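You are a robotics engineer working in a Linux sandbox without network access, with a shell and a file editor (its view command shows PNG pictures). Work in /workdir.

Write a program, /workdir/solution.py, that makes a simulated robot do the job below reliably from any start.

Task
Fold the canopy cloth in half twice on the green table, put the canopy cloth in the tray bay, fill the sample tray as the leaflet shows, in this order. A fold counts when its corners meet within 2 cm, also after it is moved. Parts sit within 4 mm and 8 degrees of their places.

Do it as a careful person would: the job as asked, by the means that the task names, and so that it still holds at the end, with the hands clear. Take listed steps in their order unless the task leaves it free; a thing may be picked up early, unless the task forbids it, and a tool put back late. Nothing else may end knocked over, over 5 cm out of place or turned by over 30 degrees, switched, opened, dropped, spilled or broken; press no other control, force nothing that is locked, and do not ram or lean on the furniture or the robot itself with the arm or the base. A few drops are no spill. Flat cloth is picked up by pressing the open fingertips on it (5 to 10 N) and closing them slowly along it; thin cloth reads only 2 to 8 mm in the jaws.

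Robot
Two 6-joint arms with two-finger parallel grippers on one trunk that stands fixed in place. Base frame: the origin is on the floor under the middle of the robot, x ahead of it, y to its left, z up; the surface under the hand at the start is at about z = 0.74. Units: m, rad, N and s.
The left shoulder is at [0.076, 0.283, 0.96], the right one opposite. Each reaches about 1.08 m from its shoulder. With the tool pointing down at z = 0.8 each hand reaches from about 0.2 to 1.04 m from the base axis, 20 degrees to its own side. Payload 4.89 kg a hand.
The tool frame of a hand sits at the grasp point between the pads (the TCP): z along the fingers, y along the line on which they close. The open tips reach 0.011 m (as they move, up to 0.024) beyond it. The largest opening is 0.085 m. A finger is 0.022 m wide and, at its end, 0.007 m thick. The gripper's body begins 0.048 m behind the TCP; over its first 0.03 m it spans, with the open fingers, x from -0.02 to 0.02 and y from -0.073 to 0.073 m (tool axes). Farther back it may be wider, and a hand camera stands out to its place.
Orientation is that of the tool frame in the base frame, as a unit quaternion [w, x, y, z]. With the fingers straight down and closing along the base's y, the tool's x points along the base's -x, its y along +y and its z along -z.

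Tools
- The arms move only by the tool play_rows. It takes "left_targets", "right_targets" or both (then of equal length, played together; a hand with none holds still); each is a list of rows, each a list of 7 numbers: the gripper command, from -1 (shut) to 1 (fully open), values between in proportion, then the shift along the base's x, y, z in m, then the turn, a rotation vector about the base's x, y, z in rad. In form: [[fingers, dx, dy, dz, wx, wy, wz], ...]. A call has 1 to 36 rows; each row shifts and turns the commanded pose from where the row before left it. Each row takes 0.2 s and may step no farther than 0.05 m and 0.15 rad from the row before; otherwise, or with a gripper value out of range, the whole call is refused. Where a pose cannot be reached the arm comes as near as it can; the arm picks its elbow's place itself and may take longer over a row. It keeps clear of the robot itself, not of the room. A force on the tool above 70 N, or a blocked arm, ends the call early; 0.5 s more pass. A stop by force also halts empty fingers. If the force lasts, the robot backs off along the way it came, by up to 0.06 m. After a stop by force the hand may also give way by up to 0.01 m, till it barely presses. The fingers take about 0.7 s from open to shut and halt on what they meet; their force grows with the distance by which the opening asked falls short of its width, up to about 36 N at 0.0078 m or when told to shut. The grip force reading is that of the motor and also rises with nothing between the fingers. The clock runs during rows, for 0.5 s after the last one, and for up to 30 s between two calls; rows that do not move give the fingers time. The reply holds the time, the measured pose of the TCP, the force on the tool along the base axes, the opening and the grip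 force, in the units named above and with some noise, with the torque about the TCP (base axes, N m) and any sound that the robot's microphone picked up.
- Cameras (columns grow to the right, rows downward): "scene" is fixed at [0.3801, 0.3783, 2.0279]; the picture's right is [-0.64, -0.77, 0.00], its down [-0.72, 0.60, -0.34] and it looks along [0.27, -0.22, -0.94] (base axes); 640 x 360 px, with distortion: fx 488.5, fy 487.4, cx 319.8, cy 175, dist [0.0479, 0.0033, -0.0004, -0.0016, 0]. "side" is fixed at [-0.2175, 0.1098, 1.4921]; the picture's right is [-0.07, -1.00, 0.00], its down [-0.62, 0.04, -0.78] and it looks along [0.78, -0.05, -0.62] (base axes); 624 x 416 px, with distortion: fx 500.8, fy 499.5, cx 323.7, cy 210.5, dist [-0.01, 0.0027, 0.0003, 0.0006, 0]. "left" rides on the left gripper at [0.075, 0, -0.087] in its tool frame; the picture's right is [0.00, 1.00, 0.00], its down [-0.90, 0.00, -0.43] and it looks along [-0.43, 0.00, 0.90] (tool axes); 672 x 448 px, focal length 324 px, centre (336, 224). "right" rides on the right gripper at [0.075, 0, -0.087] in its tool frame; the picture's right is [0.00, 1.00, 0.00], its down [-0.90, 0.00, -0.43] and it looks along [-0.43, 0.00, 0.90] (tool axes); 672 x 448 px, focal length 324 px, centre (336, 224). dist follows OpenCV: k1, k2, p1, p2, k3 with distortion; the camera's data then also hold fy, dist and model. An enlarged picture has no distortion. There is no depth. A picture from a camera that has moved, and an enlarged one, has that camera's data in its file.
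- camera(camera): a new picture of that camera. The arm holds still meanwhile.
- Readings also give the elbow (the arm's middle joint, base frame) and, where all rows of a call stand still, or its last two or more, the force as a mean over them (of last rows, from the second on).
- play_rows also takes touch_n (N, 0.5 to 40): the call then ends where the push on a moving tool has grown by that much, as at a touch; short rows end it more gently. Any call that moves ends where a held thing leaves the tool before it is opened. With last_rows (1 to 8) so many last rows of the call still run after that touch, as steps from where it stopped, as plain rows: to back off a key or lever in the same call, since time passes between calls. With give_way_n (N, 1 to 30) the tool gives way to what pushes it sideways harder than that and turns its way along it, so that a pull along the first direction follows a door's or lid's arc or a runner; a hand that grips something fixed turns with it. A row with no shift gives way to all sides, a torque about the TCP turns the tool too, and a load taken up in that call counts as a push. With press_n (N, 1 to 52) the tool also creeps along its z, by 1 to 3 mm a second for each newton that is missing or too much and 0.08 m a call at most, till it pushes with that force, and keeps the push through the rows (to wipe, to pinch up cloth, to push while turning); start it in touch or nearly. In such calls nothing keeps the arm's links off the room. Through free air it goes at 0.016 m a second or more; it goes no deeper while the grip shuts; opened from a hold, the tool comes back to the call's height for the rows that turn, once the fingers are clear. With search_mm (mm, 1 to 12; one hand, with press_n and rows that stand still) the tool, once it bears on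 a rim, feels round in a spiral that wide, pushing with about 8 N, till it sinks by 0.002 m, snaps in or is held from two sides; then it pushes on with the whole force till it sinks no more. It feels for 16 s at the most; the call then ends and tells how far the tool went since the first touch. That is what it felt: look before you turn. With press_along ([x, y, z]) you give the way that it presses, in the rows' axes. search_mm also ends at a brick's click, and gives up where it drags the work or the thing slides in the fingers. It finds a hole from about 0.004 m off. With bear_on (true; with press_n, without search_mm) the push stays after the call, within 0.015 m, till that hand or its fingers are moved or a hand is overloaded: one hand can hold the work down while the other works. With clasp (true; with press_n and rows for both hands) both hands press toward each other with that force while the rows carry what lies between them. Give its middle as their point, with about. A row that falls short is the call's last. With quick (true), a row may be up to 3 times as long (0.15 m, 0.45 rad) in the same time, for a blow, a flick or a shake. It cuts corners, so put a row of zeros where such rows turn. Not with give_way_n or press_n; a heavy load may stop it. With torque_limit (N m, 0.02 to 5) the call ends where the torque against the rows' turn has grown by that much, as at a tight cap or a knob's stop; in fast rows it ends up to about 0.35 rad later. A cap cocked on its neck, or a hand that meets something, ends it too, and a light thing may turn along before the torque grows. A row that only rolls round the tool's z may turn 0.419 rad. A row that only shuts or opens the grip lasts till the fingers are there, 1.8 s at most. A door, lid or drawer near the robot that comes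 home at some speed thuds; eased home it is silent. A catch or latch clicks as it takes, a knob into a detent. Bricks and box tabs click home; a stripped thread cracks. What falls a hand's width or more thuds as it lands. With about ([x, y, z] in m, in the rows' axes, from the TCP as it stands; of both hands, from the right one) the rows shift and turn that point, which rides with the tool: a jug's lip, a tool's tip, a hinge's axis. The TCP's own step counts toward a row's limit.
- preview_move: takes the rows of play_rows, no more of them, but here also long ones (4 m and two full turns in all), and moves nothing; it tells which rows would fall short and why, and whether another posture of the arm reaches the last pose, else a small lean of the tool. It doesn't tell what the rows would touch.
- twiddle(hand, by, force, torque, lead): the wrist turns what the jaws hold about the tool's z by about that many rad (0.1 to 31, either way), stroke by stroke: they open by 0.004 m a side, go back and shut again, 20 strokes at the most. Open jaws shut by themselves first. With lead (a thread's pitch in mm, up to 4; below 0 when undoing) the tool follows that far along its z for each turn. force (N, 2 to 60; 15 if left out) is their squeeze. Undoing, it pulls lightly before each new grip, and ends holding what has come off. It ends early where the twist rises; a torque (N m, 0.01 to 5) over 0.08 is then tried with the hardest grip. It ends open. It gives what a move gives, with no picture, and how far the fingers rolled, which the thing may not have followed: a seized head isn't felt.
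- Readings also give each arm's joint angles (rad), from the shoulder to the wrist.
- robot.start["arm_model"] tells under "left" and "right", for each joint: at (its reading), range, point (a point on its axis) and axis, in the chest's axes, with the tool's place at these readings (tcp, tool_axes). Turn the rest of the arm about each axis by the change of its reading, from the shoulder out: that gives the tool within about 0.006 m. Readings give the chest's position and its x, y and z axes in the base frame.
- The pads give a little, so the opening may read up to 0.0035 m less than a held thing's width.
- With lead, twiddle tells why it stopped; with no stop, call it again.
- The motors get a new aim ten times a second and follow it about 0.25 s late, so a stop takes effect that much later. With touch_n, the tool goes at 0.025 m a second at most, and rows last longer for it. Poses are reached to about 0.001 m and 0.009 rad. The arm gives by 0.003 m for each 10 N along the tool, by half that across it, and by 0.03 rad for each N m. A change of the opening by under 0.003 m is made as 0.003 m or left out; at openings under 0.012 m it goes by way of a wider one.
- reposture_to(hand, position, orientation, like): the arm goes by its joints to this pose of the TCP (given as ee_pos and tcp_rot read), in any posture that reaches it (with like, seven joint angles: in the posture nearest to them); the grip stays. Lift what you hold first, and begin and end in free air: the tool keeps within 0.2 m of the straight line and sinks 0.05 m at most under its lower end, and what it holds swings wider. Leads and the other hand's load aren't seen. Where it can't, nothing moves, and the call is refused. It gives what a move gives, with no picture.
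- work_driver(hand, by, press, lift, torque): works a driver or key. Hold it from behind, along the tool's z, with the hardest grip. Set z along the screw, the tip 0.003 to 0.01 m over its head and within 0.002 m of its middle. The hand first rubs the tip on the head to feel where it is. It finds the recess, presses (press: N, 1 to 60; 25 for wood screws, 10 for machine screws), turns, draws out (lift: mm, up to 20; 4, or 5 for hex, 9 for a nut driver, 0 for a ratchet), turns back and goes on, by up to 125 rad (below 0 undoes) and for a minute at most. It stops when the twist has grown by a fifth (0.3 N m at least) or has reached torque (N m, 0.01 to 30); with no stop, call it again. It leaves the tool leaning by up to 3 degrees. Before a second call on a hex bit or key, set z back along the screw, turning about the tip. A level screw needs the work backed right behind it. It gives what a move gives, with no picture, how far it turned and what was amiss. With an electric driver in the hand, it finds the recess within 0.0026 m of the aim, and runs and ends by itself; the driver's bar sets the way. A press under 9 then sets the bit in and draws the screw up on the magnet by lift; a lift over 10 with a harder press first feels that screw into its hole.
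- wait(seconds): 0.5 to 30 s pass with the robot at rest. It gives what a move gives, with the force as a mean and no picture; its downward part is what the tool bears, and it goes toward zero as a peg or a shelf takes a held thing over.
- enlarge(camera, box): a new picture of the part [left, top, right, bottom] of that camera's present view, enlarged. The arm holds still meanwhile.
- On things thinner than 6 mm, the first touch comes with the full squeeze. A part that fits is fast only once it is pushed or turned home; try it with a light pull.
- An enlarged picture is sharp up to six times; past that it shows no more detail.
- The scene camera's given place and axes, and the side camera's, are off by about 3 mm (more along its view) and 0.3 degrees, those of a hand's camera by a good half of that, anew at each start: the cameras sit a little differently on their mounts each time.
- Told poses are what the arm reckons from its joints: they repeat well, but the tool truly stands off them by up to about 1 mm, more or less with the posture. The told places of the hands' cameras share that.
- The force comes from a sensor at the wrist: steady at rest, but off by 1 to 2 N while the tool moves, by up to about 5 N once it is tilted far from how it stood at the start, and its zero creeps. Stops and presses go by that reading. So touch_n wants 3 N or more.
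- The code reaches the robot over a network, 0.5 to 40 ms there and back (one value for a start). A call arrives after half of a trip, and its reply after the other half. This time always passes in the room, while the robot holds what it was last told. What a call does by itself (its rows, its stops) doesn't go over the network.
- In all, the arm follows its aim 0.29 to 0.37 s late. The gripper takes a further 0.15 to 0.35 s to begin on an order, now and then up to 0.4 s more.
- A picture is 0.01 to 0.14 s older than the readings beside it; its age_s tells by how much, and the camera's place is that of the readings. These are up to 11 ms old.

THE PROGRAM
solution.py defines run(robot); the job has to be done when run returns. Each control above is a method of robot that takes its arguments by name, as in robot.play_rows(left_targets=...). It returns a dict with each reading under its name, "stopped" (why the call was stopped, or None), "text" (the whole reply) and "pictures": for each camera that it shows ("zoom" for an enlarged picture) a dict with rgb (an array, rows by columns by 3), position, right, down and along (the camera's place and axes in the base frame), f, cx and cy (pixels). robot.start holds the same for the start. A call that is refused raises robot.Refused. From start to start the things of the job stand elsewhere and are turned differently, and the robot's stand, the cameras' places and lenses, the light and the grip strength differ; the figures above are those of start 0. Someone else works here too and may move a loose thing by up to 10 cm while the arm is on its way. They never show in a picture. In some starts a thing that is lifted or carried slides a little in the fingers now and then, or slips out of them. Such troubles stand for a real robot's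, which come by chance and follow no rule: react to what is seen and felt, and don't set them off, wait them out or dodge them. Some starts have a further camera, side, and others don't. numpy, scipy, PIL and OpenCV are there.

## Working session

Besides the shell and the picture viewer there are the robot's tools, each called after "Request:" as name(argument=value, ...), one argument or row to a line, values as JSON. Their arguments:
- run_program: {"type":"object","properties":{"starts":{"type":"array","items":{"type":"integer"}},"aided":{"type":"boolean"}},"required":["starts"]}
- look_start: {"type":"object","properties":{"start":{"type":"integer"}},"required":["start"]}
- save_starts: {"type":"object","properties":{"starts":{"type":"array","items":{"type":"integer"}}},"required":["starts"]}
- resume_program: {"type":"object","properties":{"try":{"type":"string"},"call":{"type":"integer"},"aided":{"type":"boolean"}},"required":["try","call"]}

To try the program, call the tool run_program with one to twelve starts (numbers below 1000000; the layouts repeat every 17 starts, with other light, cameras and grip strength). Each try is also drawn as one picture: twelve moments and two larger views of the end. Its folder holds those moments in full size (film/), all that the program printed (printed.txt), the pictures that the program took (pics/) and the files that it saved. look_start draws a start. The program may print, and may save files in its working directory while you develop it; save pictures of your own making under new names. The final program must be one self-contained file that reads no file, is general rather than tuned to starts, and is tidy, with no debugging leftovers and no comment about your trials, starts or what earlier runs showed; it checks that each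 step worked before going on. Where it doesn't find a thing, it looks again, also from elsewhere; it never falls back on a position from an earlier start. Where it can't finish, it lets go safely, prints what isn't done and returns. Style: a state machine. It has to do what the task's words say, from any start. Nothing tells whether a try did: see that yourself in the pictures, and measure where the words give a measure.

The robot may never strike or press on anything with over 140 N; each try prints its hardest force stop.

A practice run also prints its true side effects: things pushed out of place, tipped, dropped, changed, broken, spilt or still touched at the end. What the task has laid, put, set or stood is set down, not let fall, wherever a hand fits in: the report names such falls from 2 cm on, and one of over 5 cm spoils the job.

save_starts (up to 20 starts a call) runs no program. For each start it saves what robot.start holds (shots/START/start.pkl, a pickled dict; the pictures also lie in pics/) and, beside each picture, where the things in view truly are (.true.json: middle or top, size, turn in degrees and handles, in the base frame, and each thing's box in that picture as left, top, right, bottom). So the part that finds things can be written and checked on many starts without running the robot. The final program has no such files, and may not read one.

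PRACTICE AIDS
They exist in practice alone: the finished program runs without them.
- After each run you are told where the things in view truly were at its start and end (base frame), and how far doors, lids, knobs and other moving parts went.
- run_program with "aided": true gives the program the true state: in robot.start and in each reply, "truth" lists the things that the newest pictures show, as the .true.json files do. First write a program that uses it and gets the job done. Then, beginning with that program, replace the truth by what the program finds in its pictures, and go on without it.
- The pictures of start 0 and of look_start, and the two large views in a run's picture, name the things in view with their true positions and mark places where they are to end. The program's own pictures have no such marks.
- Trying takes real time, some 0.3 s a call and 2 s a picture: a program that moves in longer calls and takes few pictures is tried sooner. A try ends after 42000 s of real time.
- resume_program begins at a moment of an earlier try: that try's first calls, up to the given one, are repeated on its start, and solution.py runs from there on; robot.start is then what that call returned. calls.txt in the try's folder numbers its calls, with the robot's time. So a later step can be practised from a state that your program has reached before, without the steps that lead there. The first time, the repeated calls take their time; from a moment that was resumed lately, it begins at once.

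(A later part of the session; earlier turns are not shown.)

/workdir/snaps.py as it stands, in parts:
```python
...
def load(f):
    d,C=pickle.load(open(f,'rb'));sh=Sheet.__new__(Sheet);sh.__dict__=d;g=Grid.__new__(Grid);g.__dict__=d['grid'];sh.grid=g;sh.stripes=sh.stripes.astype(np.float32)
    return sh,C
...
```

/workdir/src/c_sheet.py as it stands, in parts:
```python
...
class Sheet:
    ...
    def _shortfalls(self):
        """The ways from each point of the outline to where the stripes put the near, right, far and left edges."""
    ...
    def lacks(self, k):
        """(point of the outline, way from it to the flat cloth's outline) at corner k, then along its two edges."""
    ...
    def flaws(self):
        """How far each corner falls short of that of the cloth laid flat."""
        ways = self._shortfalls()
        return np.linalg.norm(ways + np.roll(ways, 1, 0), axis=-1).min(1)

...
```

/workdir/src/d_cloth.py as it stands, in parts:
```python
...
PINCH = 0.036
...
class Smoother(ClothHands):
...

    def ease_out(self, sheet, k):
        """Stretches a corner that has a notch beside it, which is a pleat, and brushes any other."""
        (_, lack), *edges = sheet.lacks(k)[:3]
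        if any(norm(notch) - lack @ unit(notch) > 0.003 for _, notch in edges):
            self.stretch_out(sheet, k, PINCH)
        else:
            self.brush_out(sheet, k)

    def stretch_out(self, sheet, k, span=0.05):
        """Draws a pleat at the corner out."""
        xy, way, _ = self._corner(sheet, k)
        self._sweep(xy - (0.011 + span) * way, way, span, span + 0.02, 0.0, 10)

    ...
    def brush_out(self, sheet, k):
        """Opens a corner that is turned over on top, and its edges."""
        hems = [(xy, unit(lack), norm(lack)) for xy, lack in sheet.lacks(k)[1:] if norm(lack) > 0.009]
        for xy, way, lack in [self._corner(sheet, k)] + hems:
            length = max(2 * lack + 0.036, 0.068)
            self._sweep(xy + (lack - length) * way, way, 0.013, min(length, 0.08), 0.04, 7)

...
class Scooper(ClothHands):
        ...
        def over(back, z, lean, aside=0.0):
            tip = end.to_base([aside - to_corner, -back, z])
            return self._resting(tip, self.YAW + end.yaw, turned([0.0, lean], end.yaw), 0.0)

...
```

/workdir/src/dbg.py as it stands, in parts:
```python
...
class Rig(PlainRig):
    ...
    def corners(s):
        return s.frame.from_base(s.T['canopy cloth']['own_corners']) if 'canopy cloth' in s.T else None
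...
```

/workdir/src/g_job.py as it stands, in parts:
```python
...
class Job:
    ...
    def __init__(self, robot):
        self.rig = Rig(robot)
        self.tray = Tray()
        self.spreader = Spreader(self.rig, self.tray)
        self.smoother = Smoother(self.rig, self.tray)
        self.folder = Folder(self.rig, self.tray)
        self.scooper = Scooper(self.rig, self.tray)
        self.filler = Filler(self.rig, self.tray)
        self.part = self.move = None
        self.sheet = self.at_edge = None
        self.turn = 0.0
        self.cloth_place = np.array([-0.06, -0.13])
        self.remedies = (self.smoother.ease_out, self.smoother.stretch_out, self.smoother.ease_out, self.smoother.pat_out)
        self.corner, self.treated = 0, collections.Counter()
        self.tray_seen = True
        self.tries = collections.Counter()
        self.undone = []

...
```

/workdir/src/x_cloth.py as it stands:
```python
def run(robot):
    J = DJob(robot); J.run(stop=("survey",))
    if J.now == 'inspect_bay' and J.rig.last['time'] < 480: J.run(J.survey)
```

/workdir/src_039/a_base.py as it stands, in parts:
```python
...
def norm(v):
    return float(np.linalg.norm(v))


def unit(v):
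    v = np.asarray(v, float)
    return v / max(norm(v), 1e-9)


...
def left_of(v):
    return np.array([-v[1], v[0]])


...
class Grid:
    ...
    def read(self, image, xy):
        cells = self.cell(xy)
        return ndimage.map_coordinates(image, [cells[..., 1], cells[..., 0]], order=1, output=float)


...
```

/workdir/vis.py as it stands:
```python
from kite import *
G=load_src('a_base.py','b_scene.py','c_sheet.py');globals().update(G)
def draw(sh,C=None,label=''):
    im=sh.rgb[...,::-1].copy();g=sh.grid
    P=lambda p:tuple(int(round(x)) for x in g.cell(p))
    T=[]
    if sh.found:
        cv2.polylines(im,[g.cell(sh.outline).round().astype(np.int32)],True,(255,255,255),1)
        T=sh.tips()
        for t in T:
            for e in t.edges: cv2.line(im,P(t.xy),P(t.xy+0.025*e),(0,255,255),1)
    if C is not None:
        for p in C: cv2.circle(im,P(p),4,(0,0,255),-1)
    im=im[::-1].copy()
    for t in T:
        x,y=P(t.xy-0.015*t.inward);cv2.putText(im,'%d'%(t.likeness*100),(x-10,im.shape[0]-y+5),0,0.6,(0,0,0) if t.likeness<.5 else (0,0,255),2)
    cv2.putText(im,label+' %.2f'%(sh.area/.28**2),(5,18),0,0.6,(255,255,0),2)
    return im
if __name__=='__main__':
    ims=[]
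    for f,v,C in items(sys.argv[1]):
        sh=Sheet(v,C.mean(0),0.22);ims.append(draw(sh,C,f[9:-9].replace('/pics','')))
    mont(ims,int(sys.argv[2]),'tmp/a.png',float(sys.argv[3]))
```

```bash
cd /workdir && cat src/f_fill.py
```

```text
# ---------------------------------------------------------------- handling the parts

class Grip(collections.namedtuple("Grip", "yaw pitch height bite width opening")):
    """The hand on a part: how far up its axis the pads are, how far the fingertips go past that, and the jaws."""

    SQUEEZE = 0.011

    def on(self, part):
        pose = Pose(part.placed(self.height * UP), self.yaw, self.pitch * toward(self.yaw))
        return pose.backed(finger_length(self.width) - self.bite)


# A part's next move: the grip where it is, the grip at the goal, the part at the goal, and whether that is its socket.
Move = collections.namedtuple("Move", "start end goal seats")


class Planner:
    """Chooses how a part is taken, where it goes, and by which way."""

    HAND = "right"
    CLEAR, GAP, BITE = 0.1, 0.02, 0.012

    def __init__(self, rig, tray):
        self.rig, self.tray = rig, tray

    def home(self, part):
        """A copy of the part in its socket."""
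        return part.standing(self.tray.place(SOCKETS[part.socket][0], FLOOR))

    def hover(self, pose):
        return pose.backed(self.CLEAR / -pose.axes[2, 2])

    def sunk(self, part, grip):
        """How deep the fingertips would be in the table or the plate."""
        pose = grip.on(part)
        fingers = pose.p + hand_outline(grip.width)[0] @ pose.axes.T
        return -min(self.rig.blocks[name].gap(fingers).min() for name in Rig.FLOORS)

    def _room(self, part, grip):
        """The least gap for the open hand on and over the part, up to 1 cm, or -1 if it does not reach there."""
        rig, pose = self.rig, grip.on(part)
        poses = [pose, pose.moved(self.CLEAR * UP), self.hover(pose)]
        if not all(rig.reaches(self.HAND, pose) for pose in poses):
            return -1.0
        return min(0.01, *(rig.room(self.HAND, pose, grip.opening, [part.name]) for pose in poses))

    def _grips(self, part, yaws, pitches, depths, width, opening):
        """(merit, grip) for each yaw and pitch that has room, at the first (height, bite) that stays off the floor."""
        rig, now = self.rig, self.rig.pose(self.HAND)
        roll, bearing = wrap(now.yaw - rig.bearing(self.HAND, now.p)), rig.bearing(self.HAND, part.foot)
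        for yaw in yaws:
            for pitch in pitches:
                grips = (Grip(yaw, pitch, *depth, width, min(opening, JAW_MAX)) for depth in depths)
                grip = next((grip for grip in grips if self.sunk(part, grip) < -0.001), None)
                room = self._room(part, grip) if grip else -1.0
                if room > 0.0012:
                    yield room + 0.5 * grip.bite - 0.001 * abs(wrap(yaw - bearing) - roll), grip

    def move(self, part):
        """The move that brings the part nearest to being seated, or None."""
        if part.upright():
            any_yaw = self.rig.bearing(self.HAND, part.foot) + np.radians(np.arange(0, 360, 7.5))
            if part.kind is not KINDS["handle"] or part.turn is None:
                return self._move_upright(part, any_yaw)
            off_button = part.turn + np.radians(np.add.outer([0, 180], [0, 15, -15, 30, -30, 38, -38, 44, -44]).ravel())
            return self._move_upright(part, off_button) or self._move_upright(part, any_yaw)
        options = itertools.chain(self._across(part, 0.0, 0.013), self._endwise(part), *(
            self._across(part, askew, spare) for spare in (0.013, 0.005) for askew in (0.01, 0.25, -0.25, 0.5, -0.5, 0.7, -0.7)))
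        return self._to_free_spot(part, options)

    def _move_upright(self, part, yaws):
        rig, kind, goal = self.rig, part.kind, self.home(part)
        bearings = [rig.bearing(self.HAND, foot) for foot in (part.foot, goal.foot)]
        depths = [(kind.hold + self.BITE, bite) for bite in (self.BITE, 0.009, 0.006)]
        socket_room = functools.cache(lambda grip: self._room(goal, grip) if self.sunk(goal, grip) < 0.0075 else -1.0)
        direct, other = [], []
        for spare, lean in itertools.product((0.01, 0.006), [*np.arange(0.0, 0.55, 0.1), *np.arange(0.6, 0.97, 0.04)]):
            if direct and max(merit for merit, _ in direct) > 0.024 - 0.03 * lean or other and spare < 0.01 and not lean:
                break
            for merit, grip in self._grips(part, yaws, {lean, -lean}, depths, kind.width, kind.width + spare):
                other.append((merit - 0.03 * lean, grip))
                for yaw in self._socket_yaws(part, grip.yaw):
                    end = grip._replace(yaw=yaw, opening=kind.width + 0.005)
                    if socket_room(end) > 0.0005:
                        twist = abs(wrap(yaw - bearings[1]) - wrap(grip.yaw - bearings[0]))
                        direct.append((other[-1][0] + socket_room(end) - 0.0005 * twist, Move(grip, end, goal, True)))
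        if direct:
            return max(direct, key=lambda option: option[0])[1]
        return self._to_free_spot(part, [(grip, grip.pitch, None) for _, grip in sorted(other, reverse=True)])

    def _socket_yaws(self, part, yaw):
        """The yaws at the socket that turn the part as the leaflet shows, if it is taken at this yaw."""
        period = part.kind.period
        if period is None or part.turn is None:
            return self.tray.frame.yaw + np.radians(np.arange(0, 360, 15))
        return yaw + self.tray.frame.yaw + BUTTON_HEADING - part.turn + np.arange(0, 2 * np.pi - 0.01, period)

    def _across(self, part, askew, spare):
        """Options for a toppled part with the jaws on its sides: first to stand it up, then to lay it elsewhere."""
        kind, axis = part.kind, part.axes[:, 2]
        yaws = heading(axis) + askew + np.radians(np.arange(0, 360, 30 if axis[2] < -0.98 else 180))
        opening = 2 * kind.radius / np.cos(askew) + 0.03 * abs(askew) + spare
        standing, laying = [], []
        for most in (0.008, 0.004):
            depths = list(itertools.product((kind.waist, kind.hold + self.BITE), np.arange(most, -0.001, -0.002)))
            for merit, grip in self._grips(part, yaws, np.arange(-1.0, 1.01, 0.1), depths, kind.width, opening):
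                side = np.copysign(1.0, axis[:2] @ toward(grip.yaw))
                for options, rest, way in [(laying, np.pi / 2, np.pi * (side < 0))] + [(standing, 0.0, None)] * (abs(askew) < 0.1):
                    pitch = grip.pitch + side * (part.tilt() - rest)
                    if abs(pitch) < 1.05:
                        options.append((merit - 0.02 * (grip.pitch ** 2 + pitch ** 2), (grip, pitch, way)))
        for options in (standing, laying):
            yield from (option for _, option in sorted(options, key=lambda entry: -entry[0]))

    def _endwise(self, part):
        """Options for laying a lying part elsewhere with the jaws on its ends."""
        kind, axis = part.kind, part.axes[:, 2]
        yaws = heading(axis) + np.array([0.5, -0.5] if abs(axis[2]) < 0.25 else []) * np.pi
        depths = [(kind.height / 2, bite) for bite in (0.01, 0.006, 0.003)]
        grips = self._grips(part, yaws, np.arange(-0.8, 0.81, 0.1), depths, kind.height, kind.height + 0.012)
        for _, grip in sorted(grips, key=lambda entry: 0.02 * entry[1].pitch ** 2 - entry[0]):
            yield grip, grip.pitch, heading(axis) - grip.yaw

    def aside(self, part, move):
        """The move that stands a held part on the table instead, or None."""
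        return self._to_free_spot(part, [(move.start._replace(yaw=move.end.yaw), move.end.pitch, None)])

    def _free_spots(self, part):
        """Clear places near the part and its socket, where the hand can come from any side."""
        rig, found = self.rig, []
        spots = Grid([-0.1, FRONT + 0.05], [TABLE[0] / 2 - 0.05, 0.05], 0.02).points().reshape(-1, 3)
        space = np.min([block.beside(spots) for name, block in rig.blocks.items() if name not in ("table", part.name)], 0)
        cost = sum(np.linalg.norm(spots - foot, axis=1) for foot in (part.foot, self.home(part).foot)) / 2
        cost += 3 * np.maximum(rig.blocks["table"].beside(spots), -0.1) - 10 * np.minimum(space, 0.06 if part.upright() else 0.08)
        for k in np.argsort(cost):
            bearing = rig.bearing(self.HAND, spots[k])
            far = at(spots[k, :2] + 0.02 * toward(bearing), 0.18)
            if space[k] > part.kind.radius + 0.015 and all(norm(spots[k] - spot) > 0.045 for spot in found) \
                    and all(rig.reaches(self.HAND, Pose(far, bearing + turn)) for turn in (-2, 0, 2)):
                found.append(spots[k])
                if len(found) == 8:
                    break
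        return found

    def _can_raise(self, part):
        """Whether the hand has room to take the lying part slantwise from its top, as it must to stand it up."""
        kind = part.kind
        return self._room(part, Grip(heading(-part.axes[:, 2]), 0.7, kind.waist, 0.0, kind.width, 2 * kind.radius + 0.013)) > 0.008

    def _to_free_spot(self, part, options):
        """The first option that has room at a free spot, or None.

        An option is a grip, the pitch at the end, and where the part then points, from the hand's yaw;
        None for that if it stands. It is laid with its top toward the robot, from where it is easy to stand up.
        """
        spots = self._free_spots(part)
        for grip, pitch, way in options:
            for spot in spots:
                wanted, most = (grip.yaw, 180) if way is None else (self.rig.bearing(self.HAND, spot) + np.pi - way, 60)
                for turn in sorted(np.radians(np.arange(-most, most + 1, 20)), key=abs):
                    end, goal = grip._replace(yaw=wanted + turn, pitch=pitch), part.standing(spot)
                    if way is not None:
                        goal = part.posed(at(spot, part.kind.radius), Rotation.from_euler("yz", [np.pi / 2, end.yaw + way]).as_matrix())
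                    if self.sunk(goal, end) > -0.001:
                        break
                    if self._room(goal, end) > 0.006 and (way is None or self._can_raise(goal)):
                        return Move(grip, end, goal, False)
        return None

    def _track(self, part, start, end):
        """Four points over the table, joined by a way that keeps off tall things, the cloth and the edges."""
        rig, grid = self.rig, Grid(-TABLE / 2 - 0.1, TABLE / 2 + 0.1, 0.01)
        points = grid.points()
        ground = np.max([block.top * (block.beside(points) < (0.08 if name == "leaflet" else part.kind.radius + 0.018))
                         for name, block in rig.blocks.items() if name != part.name], 0)
        root = rig.frame.from_base(rig.arms[self.HAND].root)[:2]
        beyond = np.linalg.norm(points[..., :2] - root, axis=-1) - max(norm(start - root), norm(end - root), 0.75)
        toll = 1 + (ground / 0.025) ** 2 + 20 * inside(self.tray.frame.from_base(points), BAY_SIZE + 0.04, BAY)
        toll += 300 * np.maximum(rig.blocks["table"].beside(points) + 0.06, 0) + 3000 * np.maximum(beyond, 0)
        best, chance = np.linspace(start, end, 4), np.random.default_rng(0)
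        for spread in (0.1, 0.05, 0.02, 0.01):
            tracks = best + np.pad(spread * chance.standard_normal((300, 2, 2)), ((1, 0), (1, 1), (0, 0)))
            tolls = grid.read(toll, np.linspace(tracks[:, :-1], tracks[:, 1:], 30)).mean(0)
            best = tracks[(tolls * np.linalg.norm(np.diff(tracks, axis=1), axis=-1)).sum(1).argmin()]
        return best

    def _clear(self, part, load, width, pose):
        """The pose at the height where the load has a gap under it and the hand has room, and that room."""
        points = pose.p + load @ pose.axes.T
        rise = max(block.top - points[(block.beside(points) < 0.01) | (name == "table"), 2].min(initial=1.0)
                   for name, block in self.rig.blocks.items() if name not in (part.name, "leaflet"))
        pose = pose.moved((rise + self.GAP) * UP)
        while True:
            room = self.rig.room(self.HAND, pose, width, [part.name])
            if room > 0.01 or (pose.p + load @ pose.axes.T)[:, 2].min() > self.CLEAR:
                return pose, min(room, 0.01)
            pose = pose.moved(0.01 * UP)

    def way(self, part, move):
        """Poses that carry the held part to over its goal, never far over what lies beneath it."""
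        rig = self.rig
        start, end = (rig.unwound(self.HAND, pose) for pose in (rig.pose(self.HAND), move.end.on(move.goal)))
        load = (move.goal.points() - end.p) @ end.axes
        track = self._track(part, start.p[:2], end.p[:2])
        along = np.cumsum([0, *np.linalg.norm(np.diff(track, axis=0), axis=1)])
        turns = np.array([[start.yaw, start.lean @ toward(start.yaw)], [end.yaw, move.end.pitch]])
        steps = np.linspace(0, 1, 2 + int(along[-1] / 0.015 + np.abs(turns[1] - turns[0]).sum() / 0.2))
        ways = []
        for going, turning in ((steps, steps), (1.5 * steps, 2 * steps - 1), (1.5 * steps - 0.5, 2 * steps)):
            places = np.column_stack([np.interp(going * along[-1], along, track[:, k]) for k in (0, 1)])
            angles = turns[0] + np.clip(turning, 0, 1)[:, None] * (turns[1] - turns[0])
            poses, rooms = zip(*[self._clear(part, load, move.end.width, Pose(at(xy, 0.1), yaw, pitch * toward(yaw)))
                                 for xy, (yaw, pitch) in zip(places, angles)])
            heights = ndimage.grey_dilation([pose.p[2] for pose in poses], structure=[-0.05, -0.025, 0, 0, 0, -0.025, -0.05], mode="nearest")
            poses = [pose.placed(at(pose.p, z)) for pose, z in zip(poses, heights)]
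            ways.append((min(rooms) - max(0, max(rig.posture(self.HAND, pose).stretch for pose in poses) - Rig.STRETCH), poses))
            if ways[-1][0] >= 0.01:
                break
        return max(ways, key=lambda way: way[0])[1]


class Filler:
    """Looks at the parts, takes them from the table and sets them into their sockets."""

    HAND = Planner.HAND
    SLANTED = np.array([-0.47, 0.0, 0.883])

    def __init__(self, rig, tray):
        self.rig, self.tray = rig, tray
        self.planner = Planner(rig, tray)
        self.parts = [Part(*step) for step in LEAFLET]
        self.wide = None

    def note_places(self):
        """Brings the things that the arms keep clear of up to date."""
        frame, blocks = self.tray.frame, {name: self.rig.blocks[name] for name in ("table", "leaflet")}
        blocks["plate"] = Block(frame.origin, TRAY, PLATE, frame.yaw)
        for k, side in enumerate(np.array([(1, 0), (-1, 0), (0, 1), (0, -1)])):
            blocks[f"rim {k}"] = Block(self.tray.place(side * (TRAY / 2 - 0.003)), np.where(side, 0.006, TRAY), RIM, frame.yaw)
        for part in self.parts:
            if part.seated:
                part.take_pose(self.planner.home(part))
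            if part.foot is not None:
                blocks[part.name] = part.block()
        self.rig.blocks = blocks

    def besides(self, part):
        """Everything that may hide the part."""
        return [other for other in self.parts if other is not part and other.foot is not None] + [self.rig.blocks["leaflet"]]

    def travel(self, pose, jaws):
        """Takes the empty hand to a pose over the parts, round the leaflet if that is in the way."""
        rig, start = self.rig, self.rig.pose(self.HAND)
        rig.jaws[self.HAND], top = jaws, max(start.p[2], pose.p[2])
        ways = [[pose]] + [[end.placed([end.p[0] + aside, min(end.p[1], front), top + rise]) for end in (start, pose)] + [pose]
                           for aside, front, rise in ((0.0, 1.0, 0.0), (0.02, -0.03, 0.0), (0.07, -0.05, 0.03))]
        rig.go(self.HAND, *max(ways, key=lambda way: min(rig.room_along(self.HAND, way), 0.02)))

    # -- looking

    def survey(self, spots):
        rig, views = self.rig, []
        for spot in spots:
            bearing = rig.bearing(self.HAND, at(spot, 0))
            self.travel(rig.facing(self.HAND, at(spot, 0), 0.45, np.pi * (np.cos(bearing) < 0)), JAW_MAX)
            views.append(rig.view(self.HAND))
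        return views

    def see_tray(self, view, afresh=False):
        """Brings the tray's place up to date; False if the view does not show it."""
        view = view.without([part for part in self.parts if part.foot is not None])
        found = self.tray.follow(view, (0.006, 0.003, 0.0015), 18) or afresh and self.tray.search(view)
        self.note_places()
        return found

    def _close_up(self, part, spare):
        """Tints of an enlarged picture of the part and of so much around it."""
        self.wide = self.rig.view(self.HAND)
        box = self.wide.box((part.points()[:, None] + spare * np.vstack([np.eye(3), -np.eye(3)])).reshape(-1, 3))
        return Tints(self.rig.view(self.HAND, box), self.tray, self.besides(part))

    def sight(self, part, grip):
        """Measures an upright part from over it; False if it does not show so there."""
        self.travel(self.planner.hover(grip.on(part)), grip.opening)
        tints = self._close_up(part, 0.009)
        fit, self.score = max((part.fitted(part.covers([tints]), reaches, Part.SLIDING)
                               for reaches in ((0.01, 0.005, 0.002), (0.004, 0.002))), key=lambda fit: fit[1])
        part.take_pose(fit)
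        return self.score > (0.15 if part.colour == "silver" else 0.33) and part.read_turn(tints.view)

    def crowded(self, part):
        """Whether the last picture shows something unknown beside the part."""
        things = self.besides(part) + [part, self.tray.block()]
        return Tints(self.wide, self.tray, things).strange_area(part.foot, 0.07) > 0.00015

    def is_home(self, part):
        off = part.foot - self.planner.home(part).foot
        if not part.upright() or norm(off[:2]) > 0.005 or abs(off[2]) > 0.006:
            return False
        return part.kind is not KINDS["handle"] or abs(wrap(part.turn - self.tray.frame.yaw - BUTTON_HEADING)) < np.radians(6)

    def _look_from(self, part, yaw, pitch=0.0):
        rig, bearing = self.rig, self.rig.bearing(self.HAND, part.middle())
        poses = [rig.facing(self.HAND, part.middle(), distance, bearing + np.clip(wrap(yaw + turn - bearing), -2.4, 2.4), self.SLANTED, pitch)
                 for distance in (0.27, 0.33, 0.42, 0.55) for turn in (0.0, 0.5, -0.5)]
        self.travel(max(poses, key=lambda pose: min(rig.room(self.HAND, pose, JAW_MAX), 0.025)), JAW_MAX)
        return self._close_up(part, 0.055 - part.kind.radius)

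    def examine(self, part):
        """Looks at the part from three sides to find how it stands or lies; False if it is not there."""
        bearing = self.rig.bearing(self.HAND, part.middle())
        sights = [self._look_from(part, bearing + turn) for turn in (-2.0, 0.0, 2.0)]
        self.score = part.examine(sights, self.tray)
        if self.score < 0.25:
            return False
        if part.kind is KINDS["handle"]:
            if part.axes[:, 2] @ at(-toward(bearing), 1.5) < 0:
                part.take_pose(part.inverted())
            end = sights[1] if part.upright() else self._look_from(part, heading(-part.axes[:, 2]), 0.35)
            if not part.read_turn(end.view):
                part.take_pose(part.inverted())
        if part.upright():
            floors = np.array([FLOOR, PLATE] if self.tray.block().beside(part.foot) < 0 else [0.0])
            part.take_pose(part.standing(at(part.middle(), floors[np.abs(floors - part.foot[2]).argmin()])))
            part.read_turn(sights[1].view)
        return True

    # -- the moves

    def holds(self, grip):
        return -Grip.SQUEEZE + 0.002 < self.rig.width(self.HAND) - grip.width < 0.009

    def pick(self, part, grip):
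        """Closes the jaws on the part; False if the hand meets something first or finds nothing."""
        rig, pose = self.rig, grip.on(part)
        self.travel(pose.moved(Planner.CLEAR * UP), grip.opening)
        rig.go(self.HAND, pose.placed(at(pose.p, part.points()[:, 2].max() + 0.035)))
        if not rig.go(self.HAND, pose, touch_n=5):
            return False
        rig.set_jaws({self.HAND: grip.width - Grip.SQUEEZE})
        return self.holds(grip)

    def carry(self, part, move):
        """Lifts the held part and takes it to over its goal; False if the hand is stopped or has lost it."""
        first, *way = self.planner.way(part, move)
        return all(self.rig.go(self.HAND, *poses, speed=0.12) and self.holds(move.end) for poses in ([first], way))

    def let_go(self, grip):
        rig = self.rig
        rig.set_jaws({self.HAND: grip.opening})
        pose = rig.pose(self.HAND)
        rig.go(self.HAND, pose.moved(0.03 * UP), speed=0.06)
        rig.go(self.HAND, pose.moved(Planner.CLEAR * UP))

    def release(self, grip):
        """Opens the hand where it is, after lowering what it may still hold until that touches."""
        if self.rig.jaws[self.HAND] < grip.width and self.holds(grip):
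            self.rig.go(self.HAND, self.rig.pose(self.HAND).moved(-0.15 * UP), touch_n=3)
        self.let_go(grip)

    def lower(self, move):
        """Brings the held part straight down to its goal, or until it touches."""
        rig, pose, height = self.rig, move.end.on(move.goal), self.rig.pose(self.HAND).p[2]
        if rig.go(self.HAND, pose.placed(at(pose.p, height)), pose.placed(at(pose.p, min(height, pose.p[2] + 0.03))), speed=0.1):
            rig.go(self.HAND, pose.moved(-0.004 * UP), touch_n=3)

    def insert(self, move):
        """Lowers the held part into its socket, feeling for it if need be; False if it does not go in."""
        rig, bottom = self.rig, move.end.on(move.goal).p[2] + max(self.planner.sunk(move.goal, move.end), 0.0)
        self.lower(move)
        for feeling in (dict(press_n=7, give_way_n=2), dict(press_n=8, search_mm=5)):
            if self.holds(move.end) and rig.pose(self.HAND).p[2] > bottom + 0.0035:
                rig.play({self.HAND: [rig.row(self.HAND)] * 4}, press_along=[0.0, 0.0, -1.0], **feeling)
        return self.holds(move.end) and rig.pose(self.HAND).p[2] <= bottom + 0.0035
```

```bash
cd /workdir && cat snaps.py | head -30; cat > t43.py <<'E'
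from snaps import *
R=[]
for run in sorted(glob.glob('runs/03[79]*')):
    fs=sorted(glob.glob(run+'/snap_*.pkl'))
    for f in fs:
        if 'inspect_flat' not in f or 'smooth-' in f or 'centre-' in f: continue
        sh,C=load(f)
        if not sh.found or sh.area<.84*.28**2: continue
        sh.depth=cv2.distanceTransform(sh.mask.astype(np.uint8),cv2.DIST_L2,5)*.001
        ways=sh._shortfalls();cs=sh.corners()
        for k in range(4):
            p,w=sh.lacks(k)[0];q=p+w;c=C[np.linalg.norm(C[:,:2]-q,axis=1).argmin()]
            if not 6.5<norm(w)*1000<22: continue
            n=[]
            for side,end in ((k,k-3),(k-1,k-1)):
                u=unit(cs[end]-cs[k]);al=(sh.outline-q)@u;off=np.abs((sh.outline-q)@left_of(u))
                m=(al>.012)&(al<.05)&(off<.03)&(al>off)
                L=np.linalg.norm(ways[side][m],axis=1);A=al[m];o=A.argsort();L=L[o]
                n.append((L-np.minimum.accumulate(L)).max()*1000 if len(L) else 0)
            R.append((norm(w)*1000,norm(c[:2]-q)*1000,c[2]*1000,max(n),f[14:17],f.split('snap_')[1][:3],k))
R.sort(key=lambda r:r[1]/r[0])
S=['%2d/%2d z%-2d n%.1f %s %s k%d'%r for r in R];h=(len(S)+3)//4
for i in range(h): print(' | '.join(S[i::h]))
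E
python t43.py
```

```text
from vis import *
def load(f):
    d,C=pickle.load(open(f,'rb'));sh=Sheet.__new__(Sheet);sh.__dict__=d;g=Grid.__new__(Grid);g.__dict__=d['grid'];sh.grid=g;sh.stripes=sh.stripes.astype(np.float32)
    return sh,C
if __name__=='__main__':
    os.system('rm -f tmp/a.png')
    cols=int(sys.argv[3]);ims=[]
    for run in sorted(glob.glob('runs/'+sys.argv[1])):
        fs=sorted(f for t in sys.argv[2].split(',') for f in glob.glob(run+'/snap_*'+t+'*.pkl'))
        if len(sys.argv)>5: fs=eval('fs['+sys.argv[5]+']')
        for f in fs:
            sh,C=load(f);im=draw(sh,C,run.split('start')[-1]+' '+f.split('snap_')[-1][:-4]);ims.append(cv2.resize(im,(500,500)))
        while len(ims)%cols and len(sys.argv)<=6: ims.append(np.zeros((500,500,3),np.uint8))
    mont(ims,cols,'tmp/a.png',float(sys.argv[4]))
 6/ 1 z1  n0.7 424 162 k2 |  7/ 5 z1  n1.7 410 135 k2 |  8/ 7 z5  n2.5 413 099 k2 | 11/13 z1  n4.7 312 237 k3
 7/ 3 z1  n5.0 409 136 k3 | 12/ 9 z1  n8.4 409 200 k2 |  6/ 6 z4  n9.1 408 164 k1 | 12/14 z1  n3.5 420 372 k3
10/ 5 z1  n0.3 424 285 k2 |  9/ 7 z1  n6.5 413 323 k1 | 12/11 z13 n0.0 420 436 k0 | 13/15 z6  n8.0 317 076 k2
 9/ 5 z2  n2.5 316 158 k0 | 10/ 8 z1  n2.4 424 103 k0 | 14/13 z14 n0.8 420 076 k0 | 12/15 z1  n3.1 312 309 k3
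 6/ 3 z1  n3.7 424 103 k2 |  9/ 7 z10 n5.7 417 146 k0 | 12/11 z1  n6.4 424 285 k0 |  8/10 z9  n3.4 314 145 k3
11/ 6 z10 n3.7 420 151 k0 | 11/ 9 z1  n7.9 322 223 k1 | 12/12 z5  n8.9 418 246 k3 | 12/15 z1  n4.8 414 128 k1
 7/ 4 z2  n3.3 314 145 k0 |  7/ 5 z10 n5.0 420 076 k1 |  9/ 9 z11 n8.5 424 212 k3 | 12/16 z6  n0.5 317 076 k0
15/ 9 z1  n8.9 424 212 k2 | 10/ 8 z2  n7.2 417 233 k3 | 10/10 z6  n7.6 423 070 k2 |  9/12 z3  n4.0 422 070 k2
 8/ 5 z10 n6.1 410 135 k0 |  8/ 6 z11 n1.8 409 136 k0 | 17/18 z1  n1.2 314 145 k1 | 12/18 z1  n9.0 414 156 k0
10/ 7 z1  n0.7 417 233 k2 |  9/ 8 z2  n8.6 408 095 k2 |  7/ 7 z15 n1.0 420 151 k1 | 15/23 z1  n12.6 312 453 k3
 9/ 6 z2  n5.6 414 292 k0 |  8/ 7 z9  n9.8 414 228 k3 | 10/10 z18 n2.1 414 368 k3 | 13/20 z1  n3.0 317 076 k3
 9/ 6 z1  n4.5 409 200 k3 |  9/ 8 z5  n3.8 408 164 k2 |  8/ 8 z15 n4.4 311 255 k1 |  9/14 z21 n2.3 320 178 k1
 9/ 6 z1  n1.5 417 072 k2 | 12/10 z3  n0.6 309 070 k2 | 10/11 z1  n10.6 418 373 k1 | 12/19 z1  n10.8 312 381 k3
10/ 7 z1  n9.8 317 152 k3 |  6/ 6 z1  n1.0 322 223 k2 | 12/13 z4  n3.3 424 162 k0 | 13/22 z16 n7.9 311 184 k1
11/ 8 z1  n0.9 319 110 k1 |  8/ 7 z7  n9.5 314 172 k1 |  9/10 z14 n4.9 420 076 k3 | 19/34 z5  n1.5 413 252 k2
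12/ 9 z1  n8.4 316 082 k0 | 11/10 z3  n4.2 413 099 k3 |  8/ 9 z7  n7.5 314 145 k2 |  7/14 z20 n9.3 418 305 k2
 8/ 6 z1  n0.8 417 146 k2 | 19/17 z2  n11.9 315 072 k2 | 13/15 z4  n6.1 312 165 k3 |  7/12 z15 n1.2 319 110 k3
11/ 8 z1  n0.4 314 172 k0 |  8/ 7 z15 n0.8 316 082 k1 | 14/16 z4  n3.9 417 072 k3 | 11/21 z1  n2.3 315 072 k3
 9/ 7 z1  n0.5 313 070 k2 | 10/ 9 z1  n2.4 311 184 k0 |  6/ 7 z4  n9.8 313 070 k3
```

```bash
cd /workdir && python - <<'E'
import re
p='src/d_cloth.py';s=open(p).read()
a=s.index('    def ease_out');b=s.index('    def stretch_out')
s=s[:a]+'''    def ease_out(self, sheet, k):
        """A corner that lacks little has mostly a pleat; one that lacks much is turned over."""
        if sheet.flaws()[k] < 0.014:
            self.stretch_out(sheet, k, PINCH)
        else:
            self.brush_out(sheet, k)

'''+s[b:]
open(p,'w').write(s)
p='src/g_job.py';s=open(p).read()
s=s.replace("self.smoother.stretch_out, self.smoother.ease_out, self.smoother.pat_out","self.smoother.stretch_out, self.smoother.pat_out, self.smoother.brush_out")
open(p,'w').write(s)
p='src/dbg.py';s=open(p).read()
s=s.replace("'ereo'","'erob'")
open(p,'w').write(s)
E
./build.sh a_base.py b_scene.py c_sheet.py d_cloth.py e_parts.py f_fill.py g_job.py dbg.py x_cloth.py && cat fake2.py && timeout 500 python fake2.py 0 2 2>&1 | tail -20 | cut -c1-1500
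```

```text
# dry run with a rendered flat scene: python3 fake2.py START...
from fake import *
g={};exec(compile(open('/workdir/solution.py').read(),'solution.py','exec'),g)
os.chdir('/workdir/tmp')
for n in map(int,sys.argv[1:]):
    F=g['Frame'](*table(n));TF=g['Frame']([.225,-.118,0],0);box=[None]
    def render(d):
        v=g['View'](d,F);u=np.stack(np.meshgrid(np.arange(672),np.arange(448)),-1);ins=g['inside'];P=v.ground(u);im=np.zeros((448,672,3),np.uint8)+70
        im[ins(P,(1.2,.68))]=(110,150,105);im[ins(P,(.42,.3),(.11,.26))]=220
        Q=TF.from_base(v.ground(u,.018));im[ins(Q,(.212,.37))]=(60,63,72);im[ins(Q,(.2,.182),(0,-.0875))]=130
        for c,r in g['SOCKETS']: im[np.linalg.norm(Q[...,:2]-c,axis=-1)<r]=50
        now=getattr(J,'now','')
        sc=J.scooper
        c,sz={'inspect_strip':((-.05,-.21),(.28,.14)),'inspect_edge':(sc.goal(),(.14,sc.depth)),'fold_again':(sc.goal(),(.14,sc.depth)),'stow':(sc.goal(),(.14,sc.depth)),'inspect_packet':((sc.x,-.26),(.14,.14)),'inspect_bay':((.225,-.026),(.14,.14))}.get(now,((-.05,-.17),(.28,.28) if J.tries['spread']>1 else (.2,.26)))
        m=ins(P,sz,c)
        if sz[0]==.28 and sz[1]==.28 and not J.tries['turn over'] and now=='inspect_flat': m&=np.abs(P[...,:2]-c).sum(-1)<.255
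        im[m]=(35,50,120);im[m&(np.abs((P[...,:2]-c+np.array(sz)/2-.022+.028)%.056-.028)<.006).any(-1)]=(70,115,175);return cv2.GaussianBlur(im,(0,0),.7)
    fk=Fake(n,render);fk.st['left_width']=fk.st['right_width']=.085
    old=fk.play_rows
    def pr(**k):
        r=old(**k)
        for h in ('left','right'):
            fk.st[h+'_width']=r[h+'_width']=max(r[h+'_width'],.004)
            if h+'_targets' in k:
                J.rig.last=r;p=J.rig.pose(h)
                if J.rig.frame.yaw and not J.rig.reaches(h,p): print('   unreachable',J.now,h,p.p,np.array(J.rig.posture(h,p)[:3]))
        if J.rig.frame.yaw:
            a=J.rig.apart({h:J.rig.pose(h) for h in ('left','right')})
            if a<.03: print('   apart',J.now,round(a,3),J.rig.tip('left').round(2))
        return r
    fk.play_rows=pr
    J=g['DJob'](fk);J.rig.T={};print('start',n);J.run(stop=('survey',));print(round(fk.st['time']),'s',J.rig.n,'calls',{k:(b.centre-b.half).round(2).tolist() for k,b in J.rig.blocks.items() if k in('leaflet 0','tray')})
start 0
   unreachable spread right [ 0.068 -0.053  0.038] [0.979 1.893 1.242]
   unreachable spread right [ 0.068 -0.053  0.03 ] [0.979 1.905 1.242]
0.66 s 0.66 s 0.98/18,17,17,17 P2 0.98/18,17,16,17 e0 0.98/18,17,16,17 e1 0.98/18,17,16,17 e2 0.98/18,17,16,17 e3 0.98/18,17,16,17 r0 0.98/18,17,16,17 r1 0.98/18,17,16,17 r2 0.98/18,17,16,17 r3 0.98/18,17,16,17 o0 0.98/18,17,16,17 o1 0.98/18,17,16,17 o2 0.98/18,17,16,17 o3 0.98/18,17,16,17 b0 0.98/18,17,16,17 b1 0.98/18,17,16,17 b2 0.98/18,17,16,17 b3 0.98/18,17,16,17 FLIP 0.99/1,1,1,2 P2 0.99/2,1,0,1 fold_once 0.49 e 0.49 fold_again 0.25 e 0.24 stow 0.25 0.25
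445 s 268 calls {'tray': [0.12, -0.31]}
start 2
   unreachable spread right [ 0.041 -0.047  0.029] [ 0.98   2.1   -0.921]
   apart spread 0.03 [-0.15 -0.04  0.  ]
   unreachable spread right [ 0.041 -0.047  0.049] [ 0.98   2.075 -0.921]
   apart spread 0.03 [-0.15 -0.04  0.02]
0.66 s 0.66 s 0.98/18,17,17,17 P2 0.97/18,17,16,17 e0 0.98/18,17,16,17 e1 0.98/18,17,16,17 e2 0.98/18,17,16,17 e3 0.98/18,17,16,17 r0 0.98/18,17,16,17 r1 0.98/18,17,16,17 r2 0.98/18,17,16,17 r3 0.98/18,17,16,17 o0 0.98/18,17,16,17 o1 0.98/18,17,16,17 o2 0.98/18,17,16,17 o3 0.98/18,17,16,17 b0 0.98/18,17,16,17 b1 0.98/18,17,16,17 b2 0.98/18,17,16,17 b3 0.98/18,17,16,17 FLIP 0.99/2,2,0,2 P2 0.99/2,1,0,1 fold_once 0.50 e 0.49 fold_again 0.24 e 0.24 stow 0.25 0.25
469 s 279 calls {'tray': [0.12, -0.3]}
```

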